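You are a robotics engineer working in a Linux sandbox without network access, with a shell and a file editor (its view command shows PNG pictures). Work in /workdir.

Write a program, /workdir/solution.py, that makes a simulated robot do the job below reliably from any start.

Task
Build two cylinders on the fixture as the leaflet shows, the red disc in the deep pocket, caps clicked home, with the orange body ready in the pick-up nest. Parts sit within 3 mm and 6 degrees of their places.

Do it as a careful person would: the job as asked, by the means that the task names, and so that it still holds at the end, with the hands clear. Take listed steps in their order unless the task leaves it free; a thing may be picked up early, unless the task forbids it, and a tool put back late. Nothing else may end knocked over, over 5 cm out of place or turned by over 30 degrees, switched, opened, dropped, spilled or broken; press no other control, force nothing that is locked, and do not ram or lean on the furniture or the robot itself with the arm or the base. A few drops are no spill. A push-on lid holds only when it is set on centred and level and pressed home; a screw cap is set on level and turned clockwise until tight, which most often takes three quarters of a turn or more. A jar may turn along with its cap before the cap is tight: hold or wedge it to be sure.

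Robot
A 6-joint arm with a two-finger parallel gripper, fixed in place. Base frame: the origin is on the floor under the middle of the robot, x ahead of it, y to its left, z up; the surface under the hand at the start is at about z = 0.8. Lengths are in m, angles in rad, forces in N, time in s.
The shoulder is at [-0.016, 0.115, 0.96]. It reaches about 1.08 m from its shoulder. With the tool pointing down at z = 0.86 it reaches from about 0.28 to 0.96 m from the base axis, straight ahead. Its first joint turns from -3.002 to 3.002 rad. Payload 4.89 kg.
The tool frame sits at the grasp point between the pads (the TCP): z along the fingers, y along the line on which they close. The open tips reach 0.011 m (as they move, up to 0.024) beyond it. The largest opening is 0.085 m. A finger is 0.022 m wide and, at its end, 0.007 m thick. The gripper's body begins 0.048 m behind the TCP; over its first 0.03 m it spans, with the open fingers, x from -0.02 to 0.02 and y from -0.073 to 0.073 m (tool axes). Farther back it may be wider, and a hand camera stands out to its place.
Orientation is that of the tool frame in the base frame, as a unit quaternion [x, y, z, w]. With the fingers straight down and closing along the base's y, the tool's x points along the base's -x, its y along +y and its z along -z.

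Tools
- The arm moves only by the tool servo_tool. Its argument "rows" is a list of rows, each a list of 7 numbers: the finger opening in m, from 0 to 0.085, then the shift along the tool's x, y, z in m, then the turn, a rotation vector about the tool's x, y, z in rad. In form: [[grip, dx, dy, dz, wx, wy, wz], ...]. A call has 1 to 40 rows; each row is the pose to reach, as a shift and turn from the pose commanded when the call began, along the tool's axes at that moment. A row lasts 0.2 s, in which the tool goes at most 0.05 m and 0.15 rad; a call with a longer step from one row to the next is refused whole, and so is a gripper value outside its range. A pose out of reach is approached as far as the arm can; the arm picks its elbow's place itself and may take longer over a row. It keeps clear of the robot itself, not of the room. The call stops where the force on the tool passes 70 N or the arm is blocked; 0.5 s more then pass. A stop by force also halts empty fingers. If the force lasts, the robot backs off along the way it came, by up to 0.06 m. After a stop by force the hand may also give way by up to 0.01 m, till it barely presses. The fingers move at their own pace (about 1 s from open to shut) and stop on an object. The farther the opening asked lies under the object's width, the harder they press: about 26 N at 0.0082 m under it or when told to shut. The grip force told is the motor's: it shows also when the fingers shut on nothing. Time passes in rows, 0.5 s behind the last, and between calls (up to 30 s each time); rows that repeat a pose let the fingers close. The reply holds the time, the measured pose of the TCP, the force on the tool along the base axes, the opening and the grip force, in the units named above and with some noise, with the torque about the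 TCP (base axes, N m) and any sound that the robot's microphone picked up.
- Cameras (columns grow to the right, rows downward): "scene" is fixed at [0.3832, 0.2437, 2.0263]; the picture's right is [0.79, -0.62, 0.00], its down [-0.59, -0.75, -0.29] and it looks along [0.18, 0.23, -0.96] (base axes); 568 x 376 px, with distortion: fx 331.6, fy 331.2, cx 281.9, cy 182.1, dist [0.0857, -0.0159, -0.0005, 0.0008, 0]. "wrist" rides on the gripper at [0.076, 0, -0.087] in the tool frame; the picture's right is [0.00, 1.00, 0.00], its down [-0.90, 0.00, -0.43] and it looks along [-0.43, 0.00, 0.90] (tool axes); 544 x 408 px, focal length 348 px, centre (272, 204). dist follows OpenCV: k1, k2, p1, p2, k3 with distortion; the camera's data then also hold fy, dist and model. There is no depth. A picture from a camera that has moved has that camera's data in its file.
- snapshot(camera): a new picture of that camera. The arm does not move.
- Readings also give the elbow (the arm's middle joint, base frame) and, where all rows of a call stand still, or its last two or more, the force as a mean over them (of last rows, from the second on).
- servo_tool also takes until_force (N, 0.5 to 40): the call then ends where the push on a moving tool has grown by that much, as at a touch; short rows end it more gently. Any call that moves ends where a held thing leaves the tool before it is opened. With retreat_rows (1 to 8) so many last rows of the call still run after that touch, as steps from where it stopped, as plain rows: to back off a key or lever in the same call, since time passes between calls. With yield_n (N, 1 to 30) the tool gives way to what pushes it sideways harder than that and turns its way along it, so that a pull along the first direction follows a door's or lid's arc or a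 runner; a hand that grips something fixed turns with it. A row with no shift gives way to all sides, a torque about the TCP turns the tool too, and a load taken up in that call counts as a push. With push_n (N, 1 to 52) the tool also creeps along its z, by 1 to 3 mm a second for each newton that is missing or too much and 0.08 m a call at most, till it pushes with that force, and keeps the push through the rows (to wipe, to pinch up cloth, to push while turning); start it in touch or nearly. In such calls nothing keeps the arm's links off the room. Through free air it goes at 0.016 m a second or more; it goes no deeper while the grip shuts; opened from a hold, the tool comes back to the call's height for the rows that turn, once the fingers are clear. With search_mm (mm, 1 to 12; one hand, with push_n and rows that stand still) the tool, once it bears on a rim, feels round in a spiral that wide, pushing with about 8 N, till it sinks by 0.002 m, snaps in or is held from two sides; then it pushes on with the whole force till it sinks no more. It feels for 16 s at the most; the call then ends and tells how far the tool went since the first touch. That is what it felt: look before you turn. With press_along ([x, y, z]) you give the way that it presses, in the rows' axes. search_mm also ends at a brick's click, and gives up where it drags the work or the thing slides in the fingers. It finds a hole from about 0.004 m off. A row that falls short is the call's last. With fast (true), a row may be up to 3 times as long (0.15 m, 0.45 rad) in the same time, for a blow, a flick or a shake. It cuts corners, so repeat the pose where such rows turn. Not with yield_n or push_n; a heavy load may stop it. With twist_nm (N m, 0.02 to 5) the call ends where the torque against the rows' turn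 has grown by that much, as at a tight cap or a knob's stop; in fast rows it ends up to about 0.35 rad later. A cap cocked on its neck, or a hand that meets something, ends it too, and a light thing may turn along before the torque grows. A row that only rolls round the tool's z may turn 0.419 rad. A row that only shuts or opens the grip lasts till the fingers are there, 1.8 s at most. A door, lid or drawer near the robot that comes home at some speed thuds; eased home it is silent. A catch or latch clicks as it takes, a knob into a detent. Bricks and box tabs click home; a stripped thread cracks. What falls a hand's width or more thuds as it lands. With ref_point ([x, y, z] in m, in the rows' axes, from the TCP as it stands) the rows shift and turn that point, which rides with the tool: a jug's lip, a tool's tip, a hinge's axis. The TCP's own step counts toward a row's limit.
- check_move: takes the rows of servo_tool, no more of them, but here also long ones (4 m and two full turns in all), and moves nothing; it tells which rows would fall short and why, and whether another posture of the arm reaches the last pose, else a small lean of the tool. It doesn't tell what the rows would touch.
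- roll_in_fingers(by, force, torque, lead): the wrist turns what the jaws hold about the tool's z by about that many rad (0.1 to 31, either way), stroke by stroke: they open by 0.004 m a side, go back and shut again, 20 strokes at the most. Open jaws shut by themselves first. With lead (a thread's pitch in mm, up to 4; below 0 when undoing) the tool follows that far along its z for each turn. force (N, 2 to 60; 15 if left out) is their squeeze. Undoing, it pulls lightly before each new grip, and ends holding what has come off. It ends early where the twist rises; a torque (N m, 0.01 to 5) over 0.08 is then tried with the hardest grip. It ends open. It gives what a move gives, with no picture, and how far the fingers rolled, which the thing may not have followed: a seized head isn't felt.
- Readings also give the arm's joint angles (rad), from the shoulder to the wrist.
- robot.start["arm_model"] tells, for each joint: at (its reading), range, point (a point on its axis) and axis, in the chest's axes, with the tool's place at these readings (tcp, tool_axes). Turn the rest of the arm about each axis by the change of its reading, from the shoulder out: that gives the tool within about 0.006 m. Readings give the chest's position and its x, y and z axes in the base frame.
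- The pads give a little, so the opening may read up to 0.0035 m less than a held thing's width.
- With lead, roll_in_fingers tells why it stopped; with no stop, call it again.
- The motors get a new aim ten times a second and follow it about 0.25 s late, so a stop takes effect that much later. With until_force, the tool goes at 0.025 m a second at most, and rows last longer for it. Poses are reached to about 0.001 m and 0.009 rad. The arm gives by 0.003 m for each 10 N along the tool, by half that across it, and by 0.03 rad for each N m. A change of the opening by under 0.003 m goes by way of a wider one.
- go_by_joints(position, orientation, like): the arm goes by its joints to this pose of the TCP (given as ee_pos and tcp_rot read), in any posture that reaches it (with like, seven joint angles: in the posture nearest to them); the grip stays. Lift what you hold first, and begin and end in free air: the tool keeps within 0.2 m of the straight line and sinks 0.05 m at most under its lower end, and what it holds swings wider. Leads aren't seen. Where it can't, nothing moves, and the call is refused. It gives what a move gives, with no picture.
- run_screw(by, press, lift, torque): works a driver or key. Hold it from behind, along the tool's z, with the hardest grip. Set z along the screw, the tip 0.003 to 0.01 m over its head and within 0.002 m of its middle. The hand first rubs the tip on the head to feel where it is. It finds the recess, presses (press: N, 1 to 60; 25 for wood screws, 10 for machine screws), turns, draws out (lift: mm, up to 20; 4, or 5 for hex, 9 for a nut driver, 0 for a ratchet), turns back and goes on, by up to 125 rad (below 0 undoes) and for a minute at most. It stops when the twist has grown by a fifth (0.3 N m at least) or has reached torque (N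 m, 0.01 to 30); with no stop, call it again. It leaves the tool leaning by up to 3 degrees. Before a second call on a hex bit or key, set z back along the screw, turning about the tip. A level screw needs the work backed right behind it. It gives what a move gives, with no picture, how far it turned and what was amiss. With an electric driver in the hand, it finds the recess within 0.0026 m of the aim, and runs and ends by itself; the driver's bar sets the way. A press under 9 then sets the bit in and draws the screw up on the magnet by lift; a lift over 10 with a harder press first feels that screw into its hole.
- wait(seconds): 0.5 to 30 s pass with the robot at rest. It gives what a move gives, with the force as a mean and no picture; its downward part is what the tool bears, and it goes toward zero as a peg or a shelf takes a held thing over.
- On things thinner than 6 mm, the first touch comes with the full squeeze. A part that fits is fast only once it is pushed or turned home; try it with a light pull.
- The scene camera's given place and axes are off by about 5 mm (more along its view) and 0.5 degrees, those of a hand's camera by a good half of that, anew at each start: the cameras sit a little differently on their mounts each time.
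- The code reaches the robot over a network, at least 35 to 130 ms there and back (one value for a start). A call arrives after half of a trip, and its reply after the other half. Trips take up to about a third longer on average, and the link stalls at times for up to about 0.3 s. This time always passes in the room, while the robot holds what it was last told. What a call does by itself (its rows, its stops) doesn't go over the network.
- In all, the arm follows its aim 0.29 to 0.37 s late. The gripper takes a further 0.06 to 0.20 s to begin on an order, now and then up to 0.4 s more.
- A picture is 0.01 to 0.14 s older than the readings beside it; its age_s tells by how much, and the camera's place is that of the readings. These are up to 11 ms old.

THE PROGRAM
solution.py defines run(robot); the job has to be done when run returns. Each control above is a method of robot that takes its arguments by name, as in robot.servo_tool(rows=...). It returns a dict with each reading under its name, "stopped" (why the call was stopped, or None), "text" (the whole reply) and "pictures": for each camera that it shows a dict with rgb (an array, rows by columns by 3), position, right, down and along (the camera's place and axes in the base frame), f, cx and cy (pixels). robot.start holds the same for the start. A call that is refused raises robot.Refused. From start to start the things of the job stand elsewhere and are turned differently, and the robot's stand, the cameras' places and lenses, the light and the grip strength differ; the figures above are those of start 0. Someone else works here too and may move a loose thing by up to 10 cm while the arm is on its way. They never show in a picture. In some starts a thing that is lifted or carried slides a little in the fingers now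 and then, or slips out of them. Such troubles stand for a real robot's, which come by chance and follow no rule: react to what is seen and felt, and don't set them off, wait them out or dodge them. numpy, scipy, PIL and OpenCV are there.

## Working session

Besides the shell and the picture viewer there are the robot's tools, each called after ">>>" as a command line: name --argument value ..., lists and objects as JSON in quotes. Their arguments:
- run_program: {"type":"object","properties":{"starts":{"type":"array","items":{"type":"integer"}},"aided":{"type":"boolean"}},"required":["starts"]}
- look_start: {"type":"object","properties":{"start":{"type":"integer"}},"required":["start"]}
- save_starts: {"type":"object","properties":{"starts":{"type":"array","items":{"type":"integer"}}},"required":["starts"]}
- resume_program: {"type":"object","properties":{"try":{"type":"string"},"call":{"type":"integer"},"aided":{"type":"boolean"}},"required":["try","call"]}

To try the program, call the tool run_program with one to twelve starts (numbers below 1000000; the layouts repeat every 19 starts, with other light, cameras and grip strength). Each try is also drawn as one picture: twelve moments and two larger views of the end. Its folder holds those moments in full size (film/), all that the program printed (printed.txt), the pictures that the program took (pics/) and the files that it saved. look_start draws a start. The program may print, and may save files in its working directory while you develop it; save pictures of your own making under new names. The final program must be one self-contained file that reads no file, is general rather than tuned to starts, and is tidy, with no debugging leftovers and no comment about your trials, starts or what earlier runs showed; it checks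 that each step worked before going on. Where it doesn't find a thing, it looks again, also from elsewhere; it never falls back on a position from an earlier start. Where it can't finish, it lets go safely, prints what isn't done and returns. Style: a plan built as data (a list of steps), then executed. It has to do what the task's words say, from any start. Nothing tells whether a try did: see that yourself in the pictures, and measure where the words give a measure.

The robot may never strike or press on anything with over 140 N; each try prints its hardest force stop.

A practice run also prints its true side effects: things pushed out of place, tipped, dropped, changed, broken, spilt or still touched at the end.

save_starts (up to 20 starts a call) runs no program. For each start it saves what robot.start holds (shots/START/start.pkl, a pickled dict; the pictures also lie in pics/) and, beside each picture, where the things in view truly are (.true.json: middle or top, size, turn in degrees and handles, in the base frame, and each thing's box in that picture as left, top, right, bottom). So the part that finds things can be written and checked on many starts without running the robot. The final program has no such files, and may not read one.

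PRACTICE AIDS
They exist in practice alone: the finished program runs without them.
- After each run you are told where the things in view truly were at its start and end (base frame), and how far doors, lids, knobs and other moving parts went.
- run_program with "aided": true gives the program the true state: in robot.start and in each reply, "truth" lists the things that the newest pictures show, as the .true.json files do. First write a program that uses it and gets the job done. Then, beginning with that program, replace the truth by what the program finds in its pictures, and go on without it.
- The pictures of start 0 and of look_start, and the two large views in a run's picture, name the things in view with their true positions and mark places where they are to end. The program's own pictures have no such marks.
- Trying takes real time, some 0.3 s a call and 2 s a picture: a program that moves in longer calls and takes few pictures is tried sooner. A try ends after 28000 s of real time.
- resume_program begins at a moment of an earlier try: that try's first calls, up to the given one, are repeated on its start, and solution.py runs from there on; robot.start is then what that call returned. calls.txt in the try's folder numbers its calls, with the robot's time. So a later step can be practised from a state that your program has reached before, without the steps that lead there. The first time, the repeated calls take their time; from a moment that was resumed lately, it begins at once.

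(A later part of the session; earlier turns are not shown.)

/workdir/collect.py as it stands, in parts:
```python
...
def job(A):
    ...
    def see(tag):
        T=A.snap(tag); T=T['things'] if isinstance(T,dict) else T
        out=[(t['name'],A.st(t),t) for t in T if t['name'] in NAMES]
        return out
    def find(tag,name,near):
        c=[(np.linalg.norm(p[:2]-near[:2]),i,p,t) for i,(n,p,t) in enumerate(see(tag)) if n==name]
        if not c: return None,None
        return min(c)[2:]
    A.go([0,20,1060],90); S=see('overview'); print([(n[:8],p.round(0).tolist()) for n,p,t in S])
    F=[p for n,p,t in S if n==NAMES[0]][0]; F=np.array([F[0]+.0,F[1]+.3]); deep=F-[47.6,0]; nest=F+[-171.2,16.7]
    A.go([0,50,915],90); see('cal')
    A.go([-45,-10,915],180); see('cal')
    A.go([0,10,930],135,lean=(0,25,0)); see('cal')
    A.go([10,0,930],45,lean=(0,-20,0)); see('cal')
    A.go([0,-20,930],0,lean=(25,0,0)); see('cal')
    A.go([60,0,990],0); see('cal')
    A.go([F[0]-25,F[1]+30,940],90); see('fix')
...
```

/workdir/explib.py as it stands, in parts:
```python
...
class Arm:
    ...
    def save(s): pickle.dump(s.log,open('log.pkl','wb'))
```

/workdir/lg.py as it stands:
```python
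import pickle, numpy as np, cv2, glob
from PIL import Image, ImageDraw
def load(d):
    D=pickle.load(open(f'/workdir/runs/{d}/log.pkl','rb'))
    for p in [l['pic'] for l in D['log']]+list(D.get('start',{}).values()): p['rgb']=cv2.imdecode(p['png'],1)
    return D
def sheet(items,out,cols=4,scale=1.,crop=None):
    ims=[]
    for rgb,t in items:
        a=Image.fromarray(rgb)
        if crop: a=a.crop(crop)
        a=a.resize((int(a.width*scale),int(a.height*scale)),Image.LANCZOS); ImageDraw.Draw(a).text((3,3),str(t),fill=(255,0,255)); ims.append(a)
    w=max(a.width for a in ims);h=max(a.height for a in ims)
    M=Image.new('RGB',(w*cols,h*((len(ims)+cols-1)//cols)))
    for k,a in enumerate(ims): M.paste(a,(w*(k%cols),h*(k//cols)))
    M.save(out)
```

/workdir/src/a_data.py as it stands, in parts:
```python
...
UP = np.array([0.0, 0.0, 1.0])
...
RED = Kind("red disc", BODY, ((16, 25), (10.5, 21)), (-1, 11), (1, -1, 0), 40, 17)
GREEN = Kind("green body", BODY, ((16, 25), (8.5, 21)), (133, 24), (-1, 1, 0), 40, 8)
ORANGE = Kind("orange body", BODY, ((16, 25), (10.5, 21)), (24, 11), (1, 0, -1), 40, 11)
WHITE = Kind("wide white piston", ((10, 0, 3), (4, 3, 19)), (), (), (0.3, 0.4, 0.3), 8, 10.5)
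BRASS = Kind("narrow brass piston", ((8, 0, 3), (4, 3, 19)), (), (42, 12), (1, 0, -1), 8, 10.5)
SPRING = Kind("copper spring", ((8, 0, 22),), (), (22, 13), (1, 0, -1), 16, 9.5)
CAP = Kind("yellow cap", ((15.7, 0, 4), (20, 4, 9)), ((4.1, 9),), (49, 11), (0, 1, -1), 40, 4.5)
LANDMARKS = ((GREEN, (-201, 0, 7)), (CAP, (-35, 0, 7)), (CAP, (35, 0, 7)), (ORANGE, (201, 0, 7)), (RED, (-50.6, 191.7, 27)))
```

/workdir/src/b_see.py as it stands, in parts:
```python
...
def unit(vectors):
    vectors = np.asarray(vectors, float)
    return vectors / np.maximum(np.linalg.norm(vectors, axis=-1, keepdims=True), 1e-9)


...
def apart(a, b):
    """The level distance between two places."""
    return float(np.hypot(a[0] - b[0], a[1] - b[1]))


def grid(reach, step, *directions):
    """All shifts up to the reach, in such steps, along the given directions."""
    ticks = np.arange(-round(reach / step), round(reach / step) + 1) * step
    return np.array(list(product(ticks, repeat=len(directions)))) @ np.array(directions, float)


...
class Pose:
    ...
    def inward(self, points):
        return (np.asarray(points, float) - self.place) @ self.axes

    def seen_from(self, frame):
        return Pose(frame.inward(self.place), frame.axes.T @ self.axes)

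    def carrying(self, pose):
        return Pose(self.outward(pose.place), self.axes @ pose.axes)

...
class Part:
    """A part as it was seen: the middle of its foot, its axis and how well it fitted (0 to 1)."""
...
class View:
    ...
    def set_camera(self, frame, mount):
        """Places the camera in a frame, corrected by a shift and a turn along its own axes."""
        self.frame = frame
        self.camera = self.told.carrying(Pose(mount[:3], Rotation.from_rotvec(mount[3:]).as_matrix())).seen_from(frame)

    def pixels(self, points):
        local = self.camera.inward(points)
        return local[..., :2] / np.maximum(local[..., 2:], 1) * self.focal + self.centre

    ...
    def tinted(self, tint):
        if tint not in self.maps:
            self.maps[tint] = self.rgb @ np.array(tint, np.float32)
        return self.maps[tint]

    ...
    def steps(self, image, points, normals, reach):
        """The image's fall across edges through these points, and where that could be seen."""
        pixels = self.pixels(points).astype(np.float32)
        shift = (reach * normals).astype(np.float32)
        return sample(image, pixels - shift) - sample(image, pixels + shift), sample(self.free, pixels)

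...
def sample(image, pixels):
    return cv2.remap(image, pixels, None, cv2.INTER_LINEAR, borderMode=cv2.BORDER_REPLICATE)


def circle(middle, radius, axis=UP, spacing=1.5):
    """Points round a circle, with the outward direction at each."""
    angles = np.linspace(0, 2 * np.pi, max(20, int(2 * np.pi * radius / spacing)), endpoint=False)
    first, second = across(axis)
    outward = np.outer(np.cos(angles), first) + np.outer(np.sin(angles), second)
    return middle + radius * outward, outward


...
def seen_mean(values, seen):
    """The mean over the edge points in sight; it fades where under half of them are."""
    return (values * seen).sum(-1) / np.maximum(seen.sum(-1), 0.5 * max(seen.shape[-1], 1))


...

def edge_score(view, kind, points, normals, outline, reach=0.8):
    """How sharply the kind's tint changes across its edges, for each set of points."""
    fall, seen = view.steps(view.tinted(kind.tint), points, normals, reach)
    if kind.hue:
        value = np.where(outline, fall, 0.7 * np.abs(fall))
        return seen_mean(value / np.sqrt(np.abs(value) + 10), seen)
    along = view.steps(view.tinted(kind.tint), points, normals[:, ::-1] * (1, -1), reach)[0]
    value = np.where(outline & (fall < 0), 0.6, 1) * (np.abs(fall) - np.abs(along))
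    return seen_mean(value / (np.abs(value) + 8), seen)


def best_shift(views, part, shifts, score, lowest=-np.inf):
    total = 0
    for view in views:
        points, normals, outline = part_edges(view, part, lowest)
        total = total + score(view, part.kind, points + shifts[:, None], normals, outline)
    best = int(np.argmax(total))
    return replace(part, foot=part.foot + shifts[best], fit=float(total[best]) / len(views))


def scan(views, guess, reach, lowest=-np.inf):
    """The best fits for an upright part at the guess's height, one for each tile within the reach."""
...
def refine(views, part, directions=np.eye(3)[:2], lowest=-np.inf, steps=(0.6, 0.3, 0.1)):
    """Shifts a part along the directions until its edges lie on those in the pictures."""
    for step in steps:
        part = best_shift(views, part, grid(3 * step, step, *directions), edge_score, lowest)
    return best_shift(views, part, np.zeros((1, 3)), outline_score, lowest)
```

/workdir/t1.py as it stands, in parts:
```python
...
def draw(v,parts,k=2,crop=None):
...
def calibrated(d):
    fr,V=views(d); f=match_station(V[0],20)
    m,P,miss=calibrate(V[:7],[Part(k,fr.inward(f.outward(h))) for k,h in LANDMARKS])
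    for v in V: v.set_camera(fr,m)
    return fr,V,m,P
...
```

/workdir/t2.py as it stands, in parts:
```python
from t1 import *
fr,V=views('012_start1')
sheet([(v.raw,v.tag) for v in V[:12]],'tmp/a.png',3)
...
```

View /workdir/tmp/a.png

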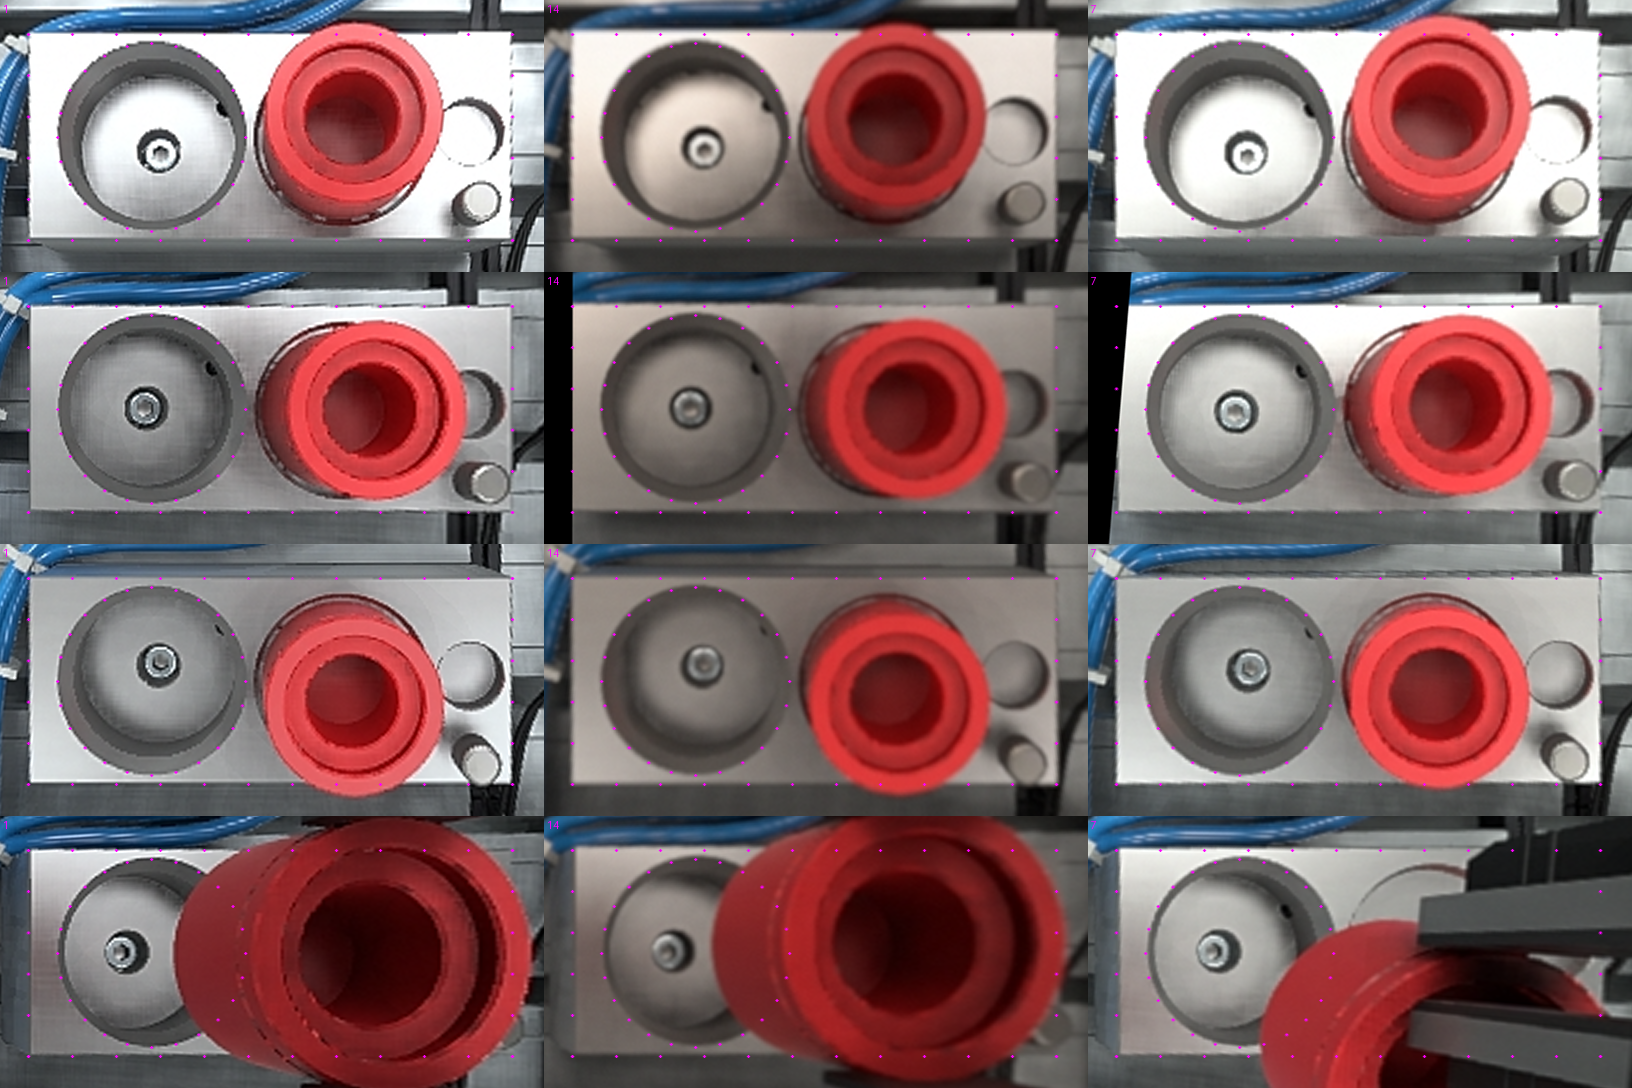

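View /workdir/tmp/b.png

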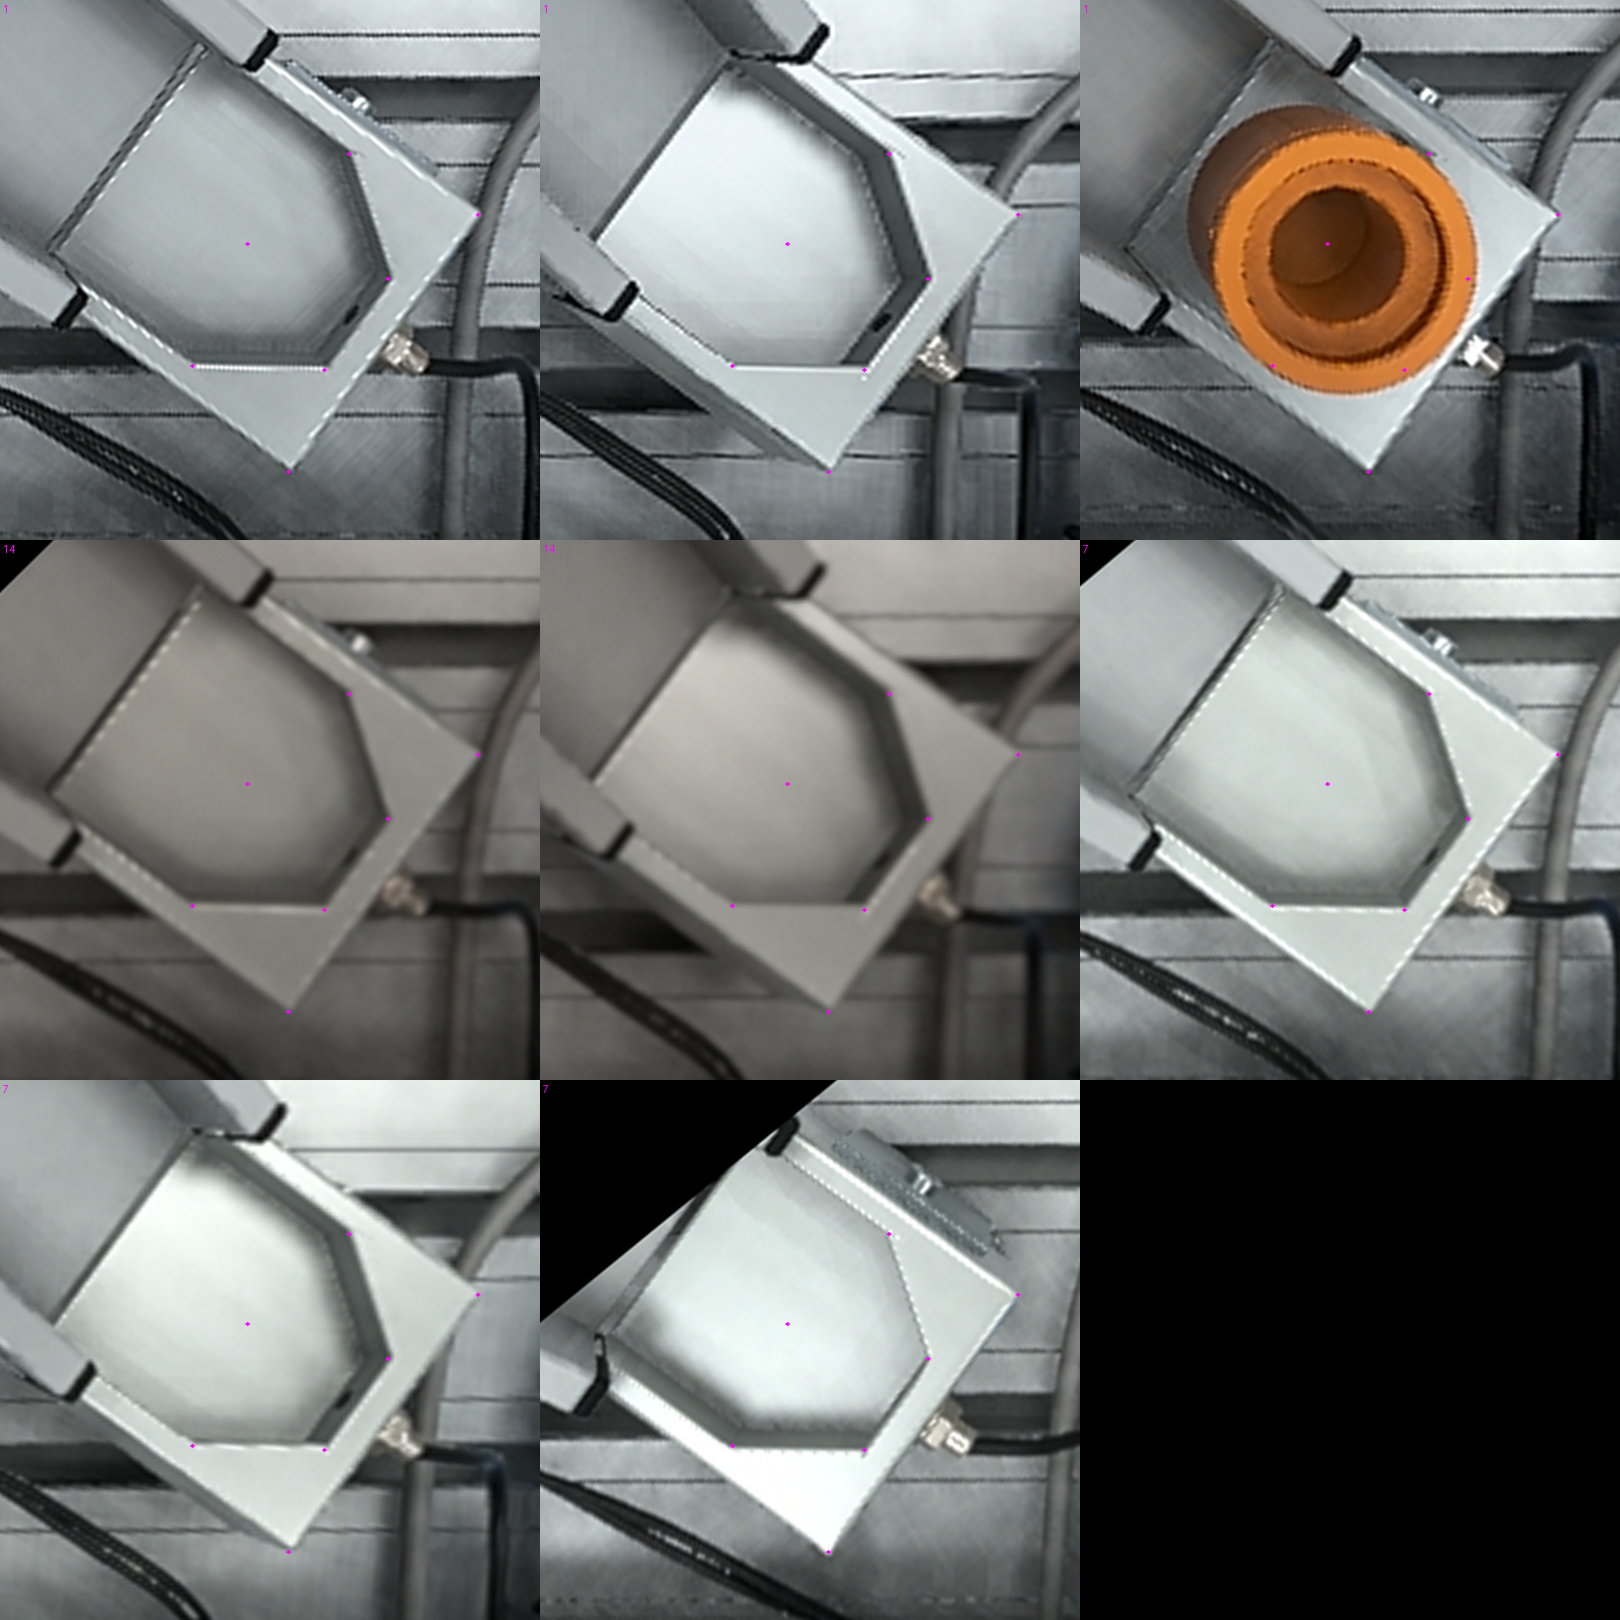

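```bash
cd /workdir; cat >> src/c_find.py <<'E'


def outline_of(lines, circles, z):
    """Points along level lines and circles, with their tangents."""
    points, tangents = [], []
    for line in lines:
        for a, b in zip(line, line[1:]):
            points.append(np.linspace((*a, z), (*b, z), int(apart(a, b) / 1.5) + 2)[1:-1])
            tangents.append(np.tile(unit((b[0] - a[0], b[1] - a[1], 0)), (len(points[-1]), 1)))
    for x, y, radius in circles:
        ring, outward = circle(np.array([x, y, z]), radius, spacing=1)
        points.append(ring)
        tangents.append(np.cross(UP, outward))
    return np.concatenate(points), np.concatenate(tangents)


def fit_outline(views, outline, reach):
    """The shift that lays an outline on the edges in the pictures, and how well it fits there."""
    points, tangents = outline_of(*outline)
    shift = np.zeros(3)
    for shifts, width in ((grid(reach, 0.8, (1, 0, 0), (0, 1, 0)), 1.5), (grid(1.5, 0.5, *np.eye(3)), 1), (grid(0.4, 0.1, *np.eye(3)), 1)):
        total = 0
        for view in views:
            normals = view.normals(points, tangents)
            total = total + line_score(view, WHITE.tint, points + shift + shifts[:, None], normals, width)
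        shift = shift + shifts[np.argmax(total)]
    return shift, float(total.max()) / len(views)
E
python - <<'E'
s=open('/workdir/src/b_see.py').read()
i=s.index("def edge_score"); j=s.index("def best_shift")
s=s[:i]+'''def line_score(view, tint, points, normals, reach, weights=1):
    """How much more the tint changes across the edges than along them, for each set of points."""
    fall, seen = view.steps(view.tinted(tint), points, normals, reach)
    along = view.steps(view.tinted(tint), points, normals[:, ::-1] * (1, -1), reach)[0]
    value = np.where(fall < 0, weights, 1) * (np.abs(fall) - np.abs(along))
    return seen_mean(value / (np.abs(value) + 8), seen)


def edge_score(view, kind, points, normals, outline, reach=0.8):
    """How sharply the kind's tint changes across its edges, for each set of points."""
    if not kind.hue:
        return line_score(view, kind.tint, points, normals, reach, np.where(outline, 0.6, 1))
    fall, seen = view.steps(view.tinted(kind.tint), points, normals, reach)
    value = np.where(outline, fall, 0.7 * np.abs(fall))
    return seen_mean(value / np.sqrt(np.abs(value) + 10), seen)


'''+s[j:]
open('/workdir/src/b_see.py','w').write(s)
E
cat >> src/a_data.py <<'E'
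FIXTURE_OUTLINE = ([[(-129, 166.3), (-8.2, 166.3), (-8.2, 217.6), (-129, 217.6), (-129, 166.3)]], [(-98.2, 191.9, 23.3)], 30)
NEST_OUTLINE = ([[(-237, 186.7), (-215, 170.4), (-183.4, 213.3), (-205, 229.3)],
                 [(-243, 197), (-231, 188.1), (-209, 187.4), (-198.4, 202.6), (-204.9, 223.4), (-217, 232.3)]], [], 38.3)
E
cat > t6.py <<'E'
from t1 import *
KS=[RED,WHITE,SPRING,CAP,GREEN,BRASS,SPRING,CAP,ORANGE]
for d in (1,3,7,12,14,16):
    fr,V,m,P=calibrated(f'012_start{d}'); dz=np.mean([p.foot[2]-h[2] for p,(k,h) in zip(P,LANDMARKS)])
    F=[v for v in V if v.tag=='fix']; s,sc=fit_outline(F,FIXTURE_OUTLINE,14); red=refine(F,P[4],np.eye(3))
    print(d,'dz',round(dz,2),'fix',s,round(sc,2),[fit_outline([v],FIXTURE_OUTLINE,14)[0][:2] for v in F],'red',red.foot-s)
    N=[v for v in V if v.tag=='nest']; s2,sc=fit_outline(N,NEST_OUTLINE,14); print('   nest',s2-s,round(sc,2))
    for k,K in enumerate(KS):
        G={v.tag.split()[0]:v for v in V if v.tag.endswith(f' {k}')}
        if 'shut' not in G: continue
        tool=G['shut'].tool.seen_from(fr); g=Part(K,np.array([*tool.place[:2],(27 if k==0 else 7)+dz]))
        vs=[G['side'],G['hover']]; p=refine(vs,scan(vs,g,8)[0]); p3=refine(vs,p,np.eye(3)); o=refine([G['open']],p); q=refine([G['shut']],p)
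        print('     ',K.name[:8].ljust(8),'two',tool.inward(p.foot)[:2],round(p.fit,2),'3d',p3.foot-p.foot,'open',tool.inward(o.foot)[:2],round(o.fit,2),'shut',tool.inward(q.foot)[:2],round(q.fit,2))
E
python t6.py
```

```text
1 dz -0.6 fix [ 0.9 -0.1 -0.7] 0.81 [array([0.4, 0.1]), array([ 1. , -0.1]), array([0.9, 0. ])] red [-50.83 191.68  26.99]
   nest [ 0.1  0.  -0.7] 0.88
      red disc two [0.37 0.62] 0.69 3d [ 0.2 -0.1 -0.6] open [0.27 0.42] 0.59 shut [0.27 0.22] 0.49
      wide whi two [ 0.04 -0.27] 0.76 3d [ 0.3  0.  -0.5] open [ 0.54 -0.27] 0.64 shut [2.14 1.53] 0.45
      copper s two [-0.06  1.12] 0.86 3d [ 0.4  0.2 -2.5] open [-0.46  1.12] 0.66 shut [-0.36  0.52] 0.42
      yellow c two [0.55 0.32] 1.0 3d [ 0.2  0.1 -0.5] open [0.75 0.52] 0.99 shut [0.55 0.32] 0.97
      green bo two [-0.26 -0.2 ] 0.94 3d [ 0.2  0.1 -0.5] open [0.04 0.09] 0.88 shut [0.04 0.29] 0.96
      narrow b two [-0.32 -0.52] 0.78 3d [-0.1  0.   0.2] open [ 0.08 -0.72] 0.91 shut [0.18 0.28] 0.24
      copper s two [-0.31  0.29] 0.92 3d [ 0.5  0.2 -2.1] open [1.59 0.49] 0.68 shut [-1.31  0.4 ] 0.45
      yellow c two [ 0.79 -0.07] 0.99 3d [ 0.5  0.1 -1.2] open [ 0.69 -0.07] 0.99 shut [0.19 0.33] 0.97
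      orange b two [-0.57 -0.24] 0.98 3d [ 0.1  0.  -0.5] open [-0.5  -0.31] 1.0 shut [-0.64 -0.31] 1.0
3 dz 0.1 fix [-8.5 -0.7  0.1] 0.79 [array([-8.7, -0.3]), array([-8.2, -0.4]), array([-8.4, -0.8])] red [-50.73 191.68  26.95]
   nest [-0.7  0.4  1.1] 0.87
      red disc two [0.23 0.37] 0.6 3d [ 0.1  0.  -0.2] open [-0.17  0.47] 0.54 shut [-0.17  0.77] 0.42
      wide whi two [-0.58  1.76] 0.71 3d [-0.3  0.2 -0.7] open [-0.58  2.16] 0.65 shut [0.72 1.46] 0.36
      copper s two [ 0.44 -0.09] 0.51 3d [ 0.2  0.3 -1.2] open [-1.16  0.7 ] 0.0 shut [-0.15 -1.1 ] 0.0
      yellow c two [-0.21  0.91] 0.98 3d [ 0.   0.  -0.1] open [-0.51  1.11] 1.0 shut [-0.81  0.81] 0.94
      green bo two [-0.71  0.9 ] 0.97 3d [0.  0.  0.1] open [-0.71  1.  ] 0.9 shut [-0.7  0.7] 0.96
      narrow b two [0.49 1.1 ] 1.0 3d [ 0.1  0.  -0.5] open [0.39 0.9 ] 0.87 shut [0.39 1.5 ] 0.38
7 dz -0.19 fix [ 0.1  0.  -0.3] 0.83 [array([-0.3,  0.5]), array([ 0.3, -0.1]), array([-0.1, -0.1])] red [-50.67 191.56  26.47]
   nest [-0.2  0.2  0.1] 0.89
      red disc two [ 0.7  -4.27] 0.72 3d [ 0.2  0.  -0.5] open [ 0.82 -2.87] 0.55 shut [-0.3  -1.88] 0.16
      wide whi two [-1.51  0.35] 0.75 3d [ 0.2  0.  -0.4] open [-2.1   0.41] 0.68 shut [-2.66  1.78] 0.25
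      copper s two [-0.6  -0.18] 0.93 3d [ 0.6  0.  -1.5] open [-1.42 -0.32] 0.68 shut [-1.93 -0.48] 0.49
      yellow c two [0.32 0.65] 0.99 3d [ 0.1  0.  -0.3] open [ 0.67 -1.19] 1.0 shut [0.08 0.17] 0.97
      green bo two [-0.3  0. ] 0.96 3d [ 0.3  0.  -0.7] open [-0.33 -0.3 ] 0.94 shut [-0.11 -0.11] 0.03
      narrow b two [-0.26  0.99] 0.87 3d [-0.2 -0.1  0.3] open [-0.27  0.89] 0.99 shut [-1.02  1.46] 0.33
      copper s two [-1.52  6.33] 0.2 3d [ 1.5 -0.6  2.4] open [-1.71  8.76] 0.04 shut [0.52 4.35] 0.0
      yellow c two [0.55 1.48] 0.98 3d [ 0.2  0.1 -0.6] open [0.84 1.35] 0.99 shut [0.23 0.1 ] 0.97
      orange b two [0.09 9.14] 0.96 3d [ 0.4 -0.1 -1. ] open [-1.19 11.97] 0.42 shut [0.82 9.35] 0.93
12 dz -0.61 fix [ 0.9  0.2 -0.8] 0.8 [array([0.7, 0.6]), array([1.1, 0.2]), array([1., 0.])] red [-49.63 191.03  26.68]
   nest [ 0.1 -0.1 -0.6] 0.87
      red disc two [ 0.07 -0.53] 0.72 3d [ 0.2  0.  -0.5] open [-0.13 -0.23] 0.57 shut [-0.03 -0.13] 0.46
      wide whi two [-0.63  0.34] 0.78 3d [-0.3 -0.1  1.2] open [-0.52  0.04] 0.7 shut [-0.54  0.94] 0.26
      copper s two [-0.14  0.02] 0.49 3d [ 0.3  0.7 -2.8] open [-1.46  1.2 ] 0.01 shut [ 0.59 -1.26] 0.0
14 dz -0.2 fix [ 0.4 -0.8 -0.5] 0.77 [array([ 0.4, -0.8]), array([ 0.3, -0.9]), array([ 0.7, -0.8])] red [-50.47 191.41  26.5 ]
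   nest [ 0.2  0.  -0.7] 0.82
      red disc two [ 0.17 -0.39] 0.71 3d [0. 0. 0.] open [-0.13 -0.39] 0.55 shut [-0.23 -0.59] 0.45
      wide whi two [0.16 0.21] 0.74 3d [-0.5  0.   0. ] open [-0.04  0.11] 0.62 shut [2.76 0.31] 0.46
      copper s two [ 0.14 -0.79] 0.96 3d [ 0.   0.  -0.1] open [ 0.44 -0.79] 0.83 shut [0.04 0.31] 0.45
      yellow c two [0.42 0.01] 0.93 3d [ 0.1  0.  -0.3] open [ 0.62 -0.09] 0.94 shut [ 0.42 -0.29] 0.91
      green bo two [-0.14 -0.52] 0.93 3d [ 0.1  0.  -0.2] open [-0.44 -0.72] 0.93 shut [-0.44 -0.42] 0.95
      narrow b two [-0.23  0.77] 0.96 3d [0.  0.  0.1] open [-0.43  0.57] 0.99 shut [-0.23 -0.93] 0.29
      copper s two [-0.34 -0.53] 0.96 3d [ 0.1  0.1 -0.6] open [ 1.66 -0.62] 0.68 shut [-2.44  0.47] 0.15
      yellow c two [-0.15 -0.82] 0.89 3d [ 0.1  0.1 -0.2] open [-0.55 -0.62] 0.96 shut [-0.85 -0.32] 0.95
16 dz -0.42 fix [ 5.7  0.3 -0.9] 0.81 [array([5.7, 0.6]), array([5.9, 0.3]), array([5.6, 0.1])] red [-49.82 191.21  26.69]
   nest [ 0.   0.1 -0.2] 0.88
      red disc two [ 0.42 -0.13] 0.65 3d [ 0.3  0.  -0.5] open [ 0.21 -0.33] 0.56 shut [ 0.22 -0.13] 0.42
      wide whi two [ 0.63 -1.16] 0.77 3d [ 0.2  0.2 -1.2] open [ 0.53 -0.96] 0.64 shut [ 3.03 -0.86] 0.47
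      copper s two [1.08 0.19] 0.53 3d [ 0.4  0.8 -3. ] open [-0.11  1.8 ] 0.01 shut [0.68 0.29] 0.0
      yellow c two [ 0.65 -0.22] 1.0 3d [ 0.1  0.  -0.3] open [ 0.35 -0.22] 1.0 shut [-0.05  0.08] 0.97
      green bo two [0.85 0.28] 0.96 3d [0. 0. 0.] open [0.26 0.38] 0.96 shut [0.25 0.08] 0.99
      narrow b two [0.24 0.11] 0.8 3d [-0.3 -0.1  1.3] open [0.14 0.01] 0.92 shut [0.14 0.01] 0.26
      copper s two [4.23 9.63] 0.0 3d [-2.1  2.4 -2.5] open [4.13 9.33] 0.03 shut [ 5.93 11.73] 0.0
      yellow c two [-0.22 -0.09] 1.0 3d [ 0.1  0.1 -0.3] open [-0.42 -0.19] 1.0 shut [-0.92  0.12] 0.96
      orange b two [-0.02  0.45] 0.99 3d [ 0.2 -0.3 -0.9] open [-0.09  0.23] 1.0 shut [-0.16 -0.4 ] 1.0
```

```bash
cd /workdir; cat > t7.py <<'E'
from t1 import *
KS=[RED,WHITE,SPRING,CAP,GREEN,BRASS,SPRING,CAP,ORANGE]; it=[]
for d,k in ((1,1),(14,1),(1,5),(14,2)):
    fr,V,m,P=calibrated(f'012_start{d}'); K=KS[k]
    G={v.tag.split()[0]:v for v in V if v.tag.endswith(f' {k}')}
    tool=G['shut'].tool.seen_from(fr); g=Part(K,np.array([*tool.place[:2],6.6])); vs=[G['side'],G['hover']]; p=refine(vs,scan(vs,g,8)[0]); off=tool.inward(p.foot)
    for t in ('open','shut','lifted','above','entry'):
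        if t not in G: continue
        v=G[t]; q=Part(K,v.tool.seen_from(fr).outward(off)) if t!='open' else p
        raw=v.raw; v.raw=raw.copy(); v.raw[cv2.morphologyEx(v.free,cv2.MORPH_GRADIENT,np.ones((2,2)))>0]=(0,90,0)
        it.append((draw(v,[q] if t in('open','lifted') else [],3,(q.middle,54)),t))
sheet(it,'tmp/a.png',5)
E
python t7.py
```

```text
(no output)
```

View /workdir/tmp/a.png

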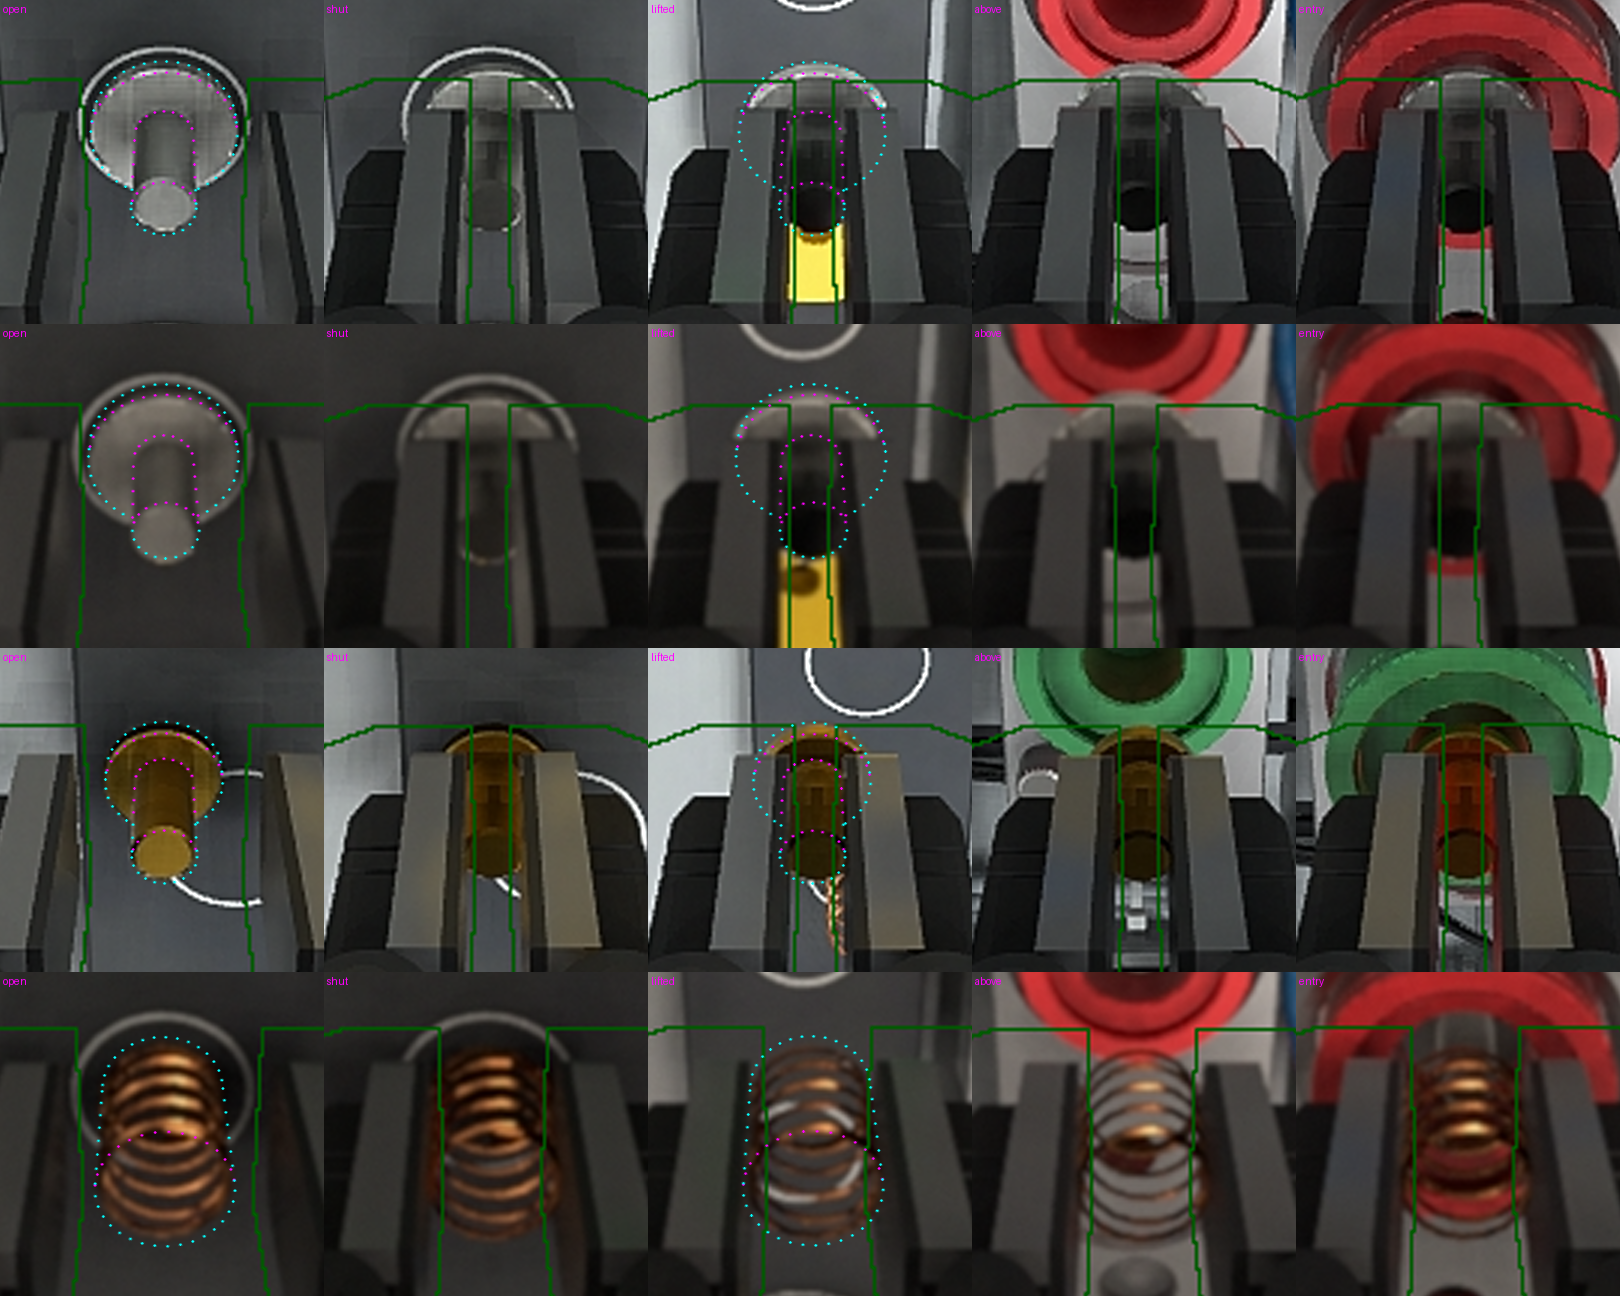

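```bash
cd /workdir; cat > t8.py <<'E'
from t1 import *
fr,V,m,P=calibrated('012_start1'); F=[v for v in V if v.tag=='fix']; s,_=fit_outline(F,FIXTURE_OUTLINE,14)
fr2=fr.carrying(Pose(s,np.eye(3)))
for v in V: v.set_camera(fr2,m)
def mosaic(z,c=(-40,140),half=(260,160),k=3):
    xs=np.arange(-half[0]*k,half[0]*k)/k+c[0]; ys=c[1]-np.arange(-half[1]*k,half[1]*k)/k
    X,Y=np.meshgrid(xs,ys); Pn=np.stack([X,Y,np.full_like(X,z)],-1); best=np.full(X.shape,9.); out=np.zeros((*X.shape,3),np.uint8)
    for v in V:
        if v.tag.split()[0] not in('overview','cal','fix','nest','side','after'): continue
        px=v.pixels(Pn).astype(np.float32); d=Pn-v.camera.place; ang=np.hypot(d[...,0],d[...,1])/-d[...,2]+(.25 if v.tag=='overview' else 0)
        ok=(sample(cv2.erode(v.free,np.ones((15,15))),px)>.99)&(ang<best); best[ok]=ang[ok]; out[ok]=cv2.remap(v.raw,px,None,cv2.INTER_CUBIC)[ok]
    for x in range(-300,221,20):
        u=int((x-xs[0])*k); cv2.putText(out,str(x),(u-14,12),0,.38,(255,0,255),1)
        for y in range(-20,301,20): cv2.drawMarker(out,(u,int((ys[0]-y)*k)),(255,0,255),cv2.MARKER_CROSS,5)
    for y in range(-20,301,20): cv2.putText(out,str(y),(2,int((ys[0]-y)*k)+4),0,.38,(255,0,255),1)
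    return out
Image.fromarray(mosaic(12)).save('tmp/a.png')
E
python t8.py
```

```text
(no output)
```

View /workdir/tmp/a.png

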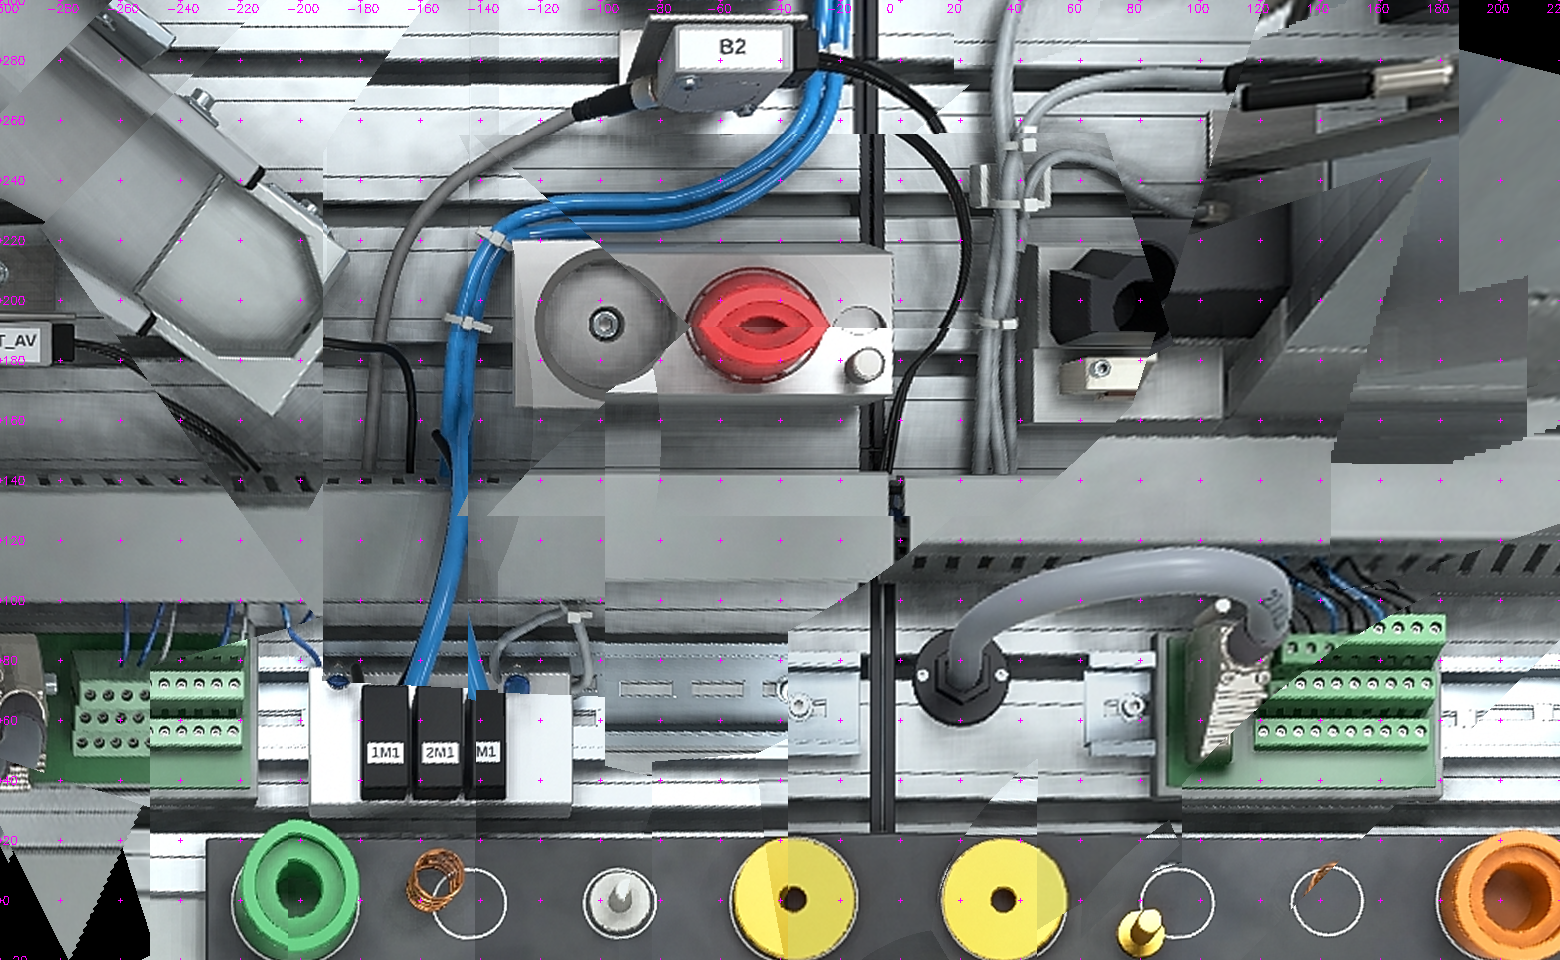

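```bash
cd /workdir; cat >> src/a_data.py <<'E'

HARDWARE = {  # x from, x to, y from, y to, top
    "left mounting rail": (-450, -14, 47, 82, 7.5),
    "right mounting rail": (62, 450, 47, 82, 7.5),
    "valve plate": (-193, -112, 31, 78, 16),
    "valves": (-180, -130, 34, 72, 30),
    "valve lead": (-135, -104, 72, 100, 22),
    "left terminals": (-310, -215, 36, 110, 32),
    "left plug and cable": (-400, -275, 45, 92, 82),
    "right terminals": (85, 182, 35, 110, 32),
    "right plug": (92, 115, 45, 92, 55),
    "cable gland": (5, 37, 58, 90, 8),
    "cable": (13, 115, 66, 88, 82),
    "duct": (-450, 450, 110, 143, 35),
    "hoses": (-185, -130, 68, 160, 72),
    "hoses by the fixture": (-155, -135, 160, 225, 45),
    "fixture": (-129, -8, 166, 218, 30),
    "pin": (-21, -11, 171, 181, 42),
    "nest": (-255, -183, 170, 245, 38),
    "slide": (-420, -250, 215, 420, 200),
    "sensor": (-110, -25, 250, 295, 62),
    "ejector": (45, 110, 158, 220, 50),
    "magazine": (100, 220, 158, 270, 330),
}
E
cat > t9.py <<'E'
from t1 import *
fr,V,m,P=calibrated('012_start1'); F=[v for v in V if v.tag=='fix']; s,_=fit_outline(F,FIXTURE_OUTLINE,14)
fr2=fr.carrying(Pose(s,np.eye(3)))
for v in V: v.set_camera(fr2,m)
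def wire(v,k=1.5):
    im=cv2.resize(v.raw,None,fx=k,fy=k,interpolation=cv2.INTER_CUBIC)
    for n,(a,b,c,d,z) in HARDWARE.items():
        if n in('slide','magazine'): continue
        C=[(a,c),(b,c),(b,d),(a,d),(a,c)]
        for p,q in zip(C,C[1:]):
            for L,col in ((np.linspace((*p,z),(*q,z),40),(255,0,255)),(np.linspace((*p,0),(*p,z),10),(0,255,255))):
                L=L[v.camera.inward(L)[:,2]>40]
                if len(L)>1: cv2.polylines(im,[(v.pixels(L)*k).astype(np.int32)],False,col,1,cv2.LINE_AA)
    return im
sheet([(wire(V[i]),i) for i in (1,3,4,5,9,11)],'tmp/a.png',2)
E
python t9.py
```

```text
(no output)
```

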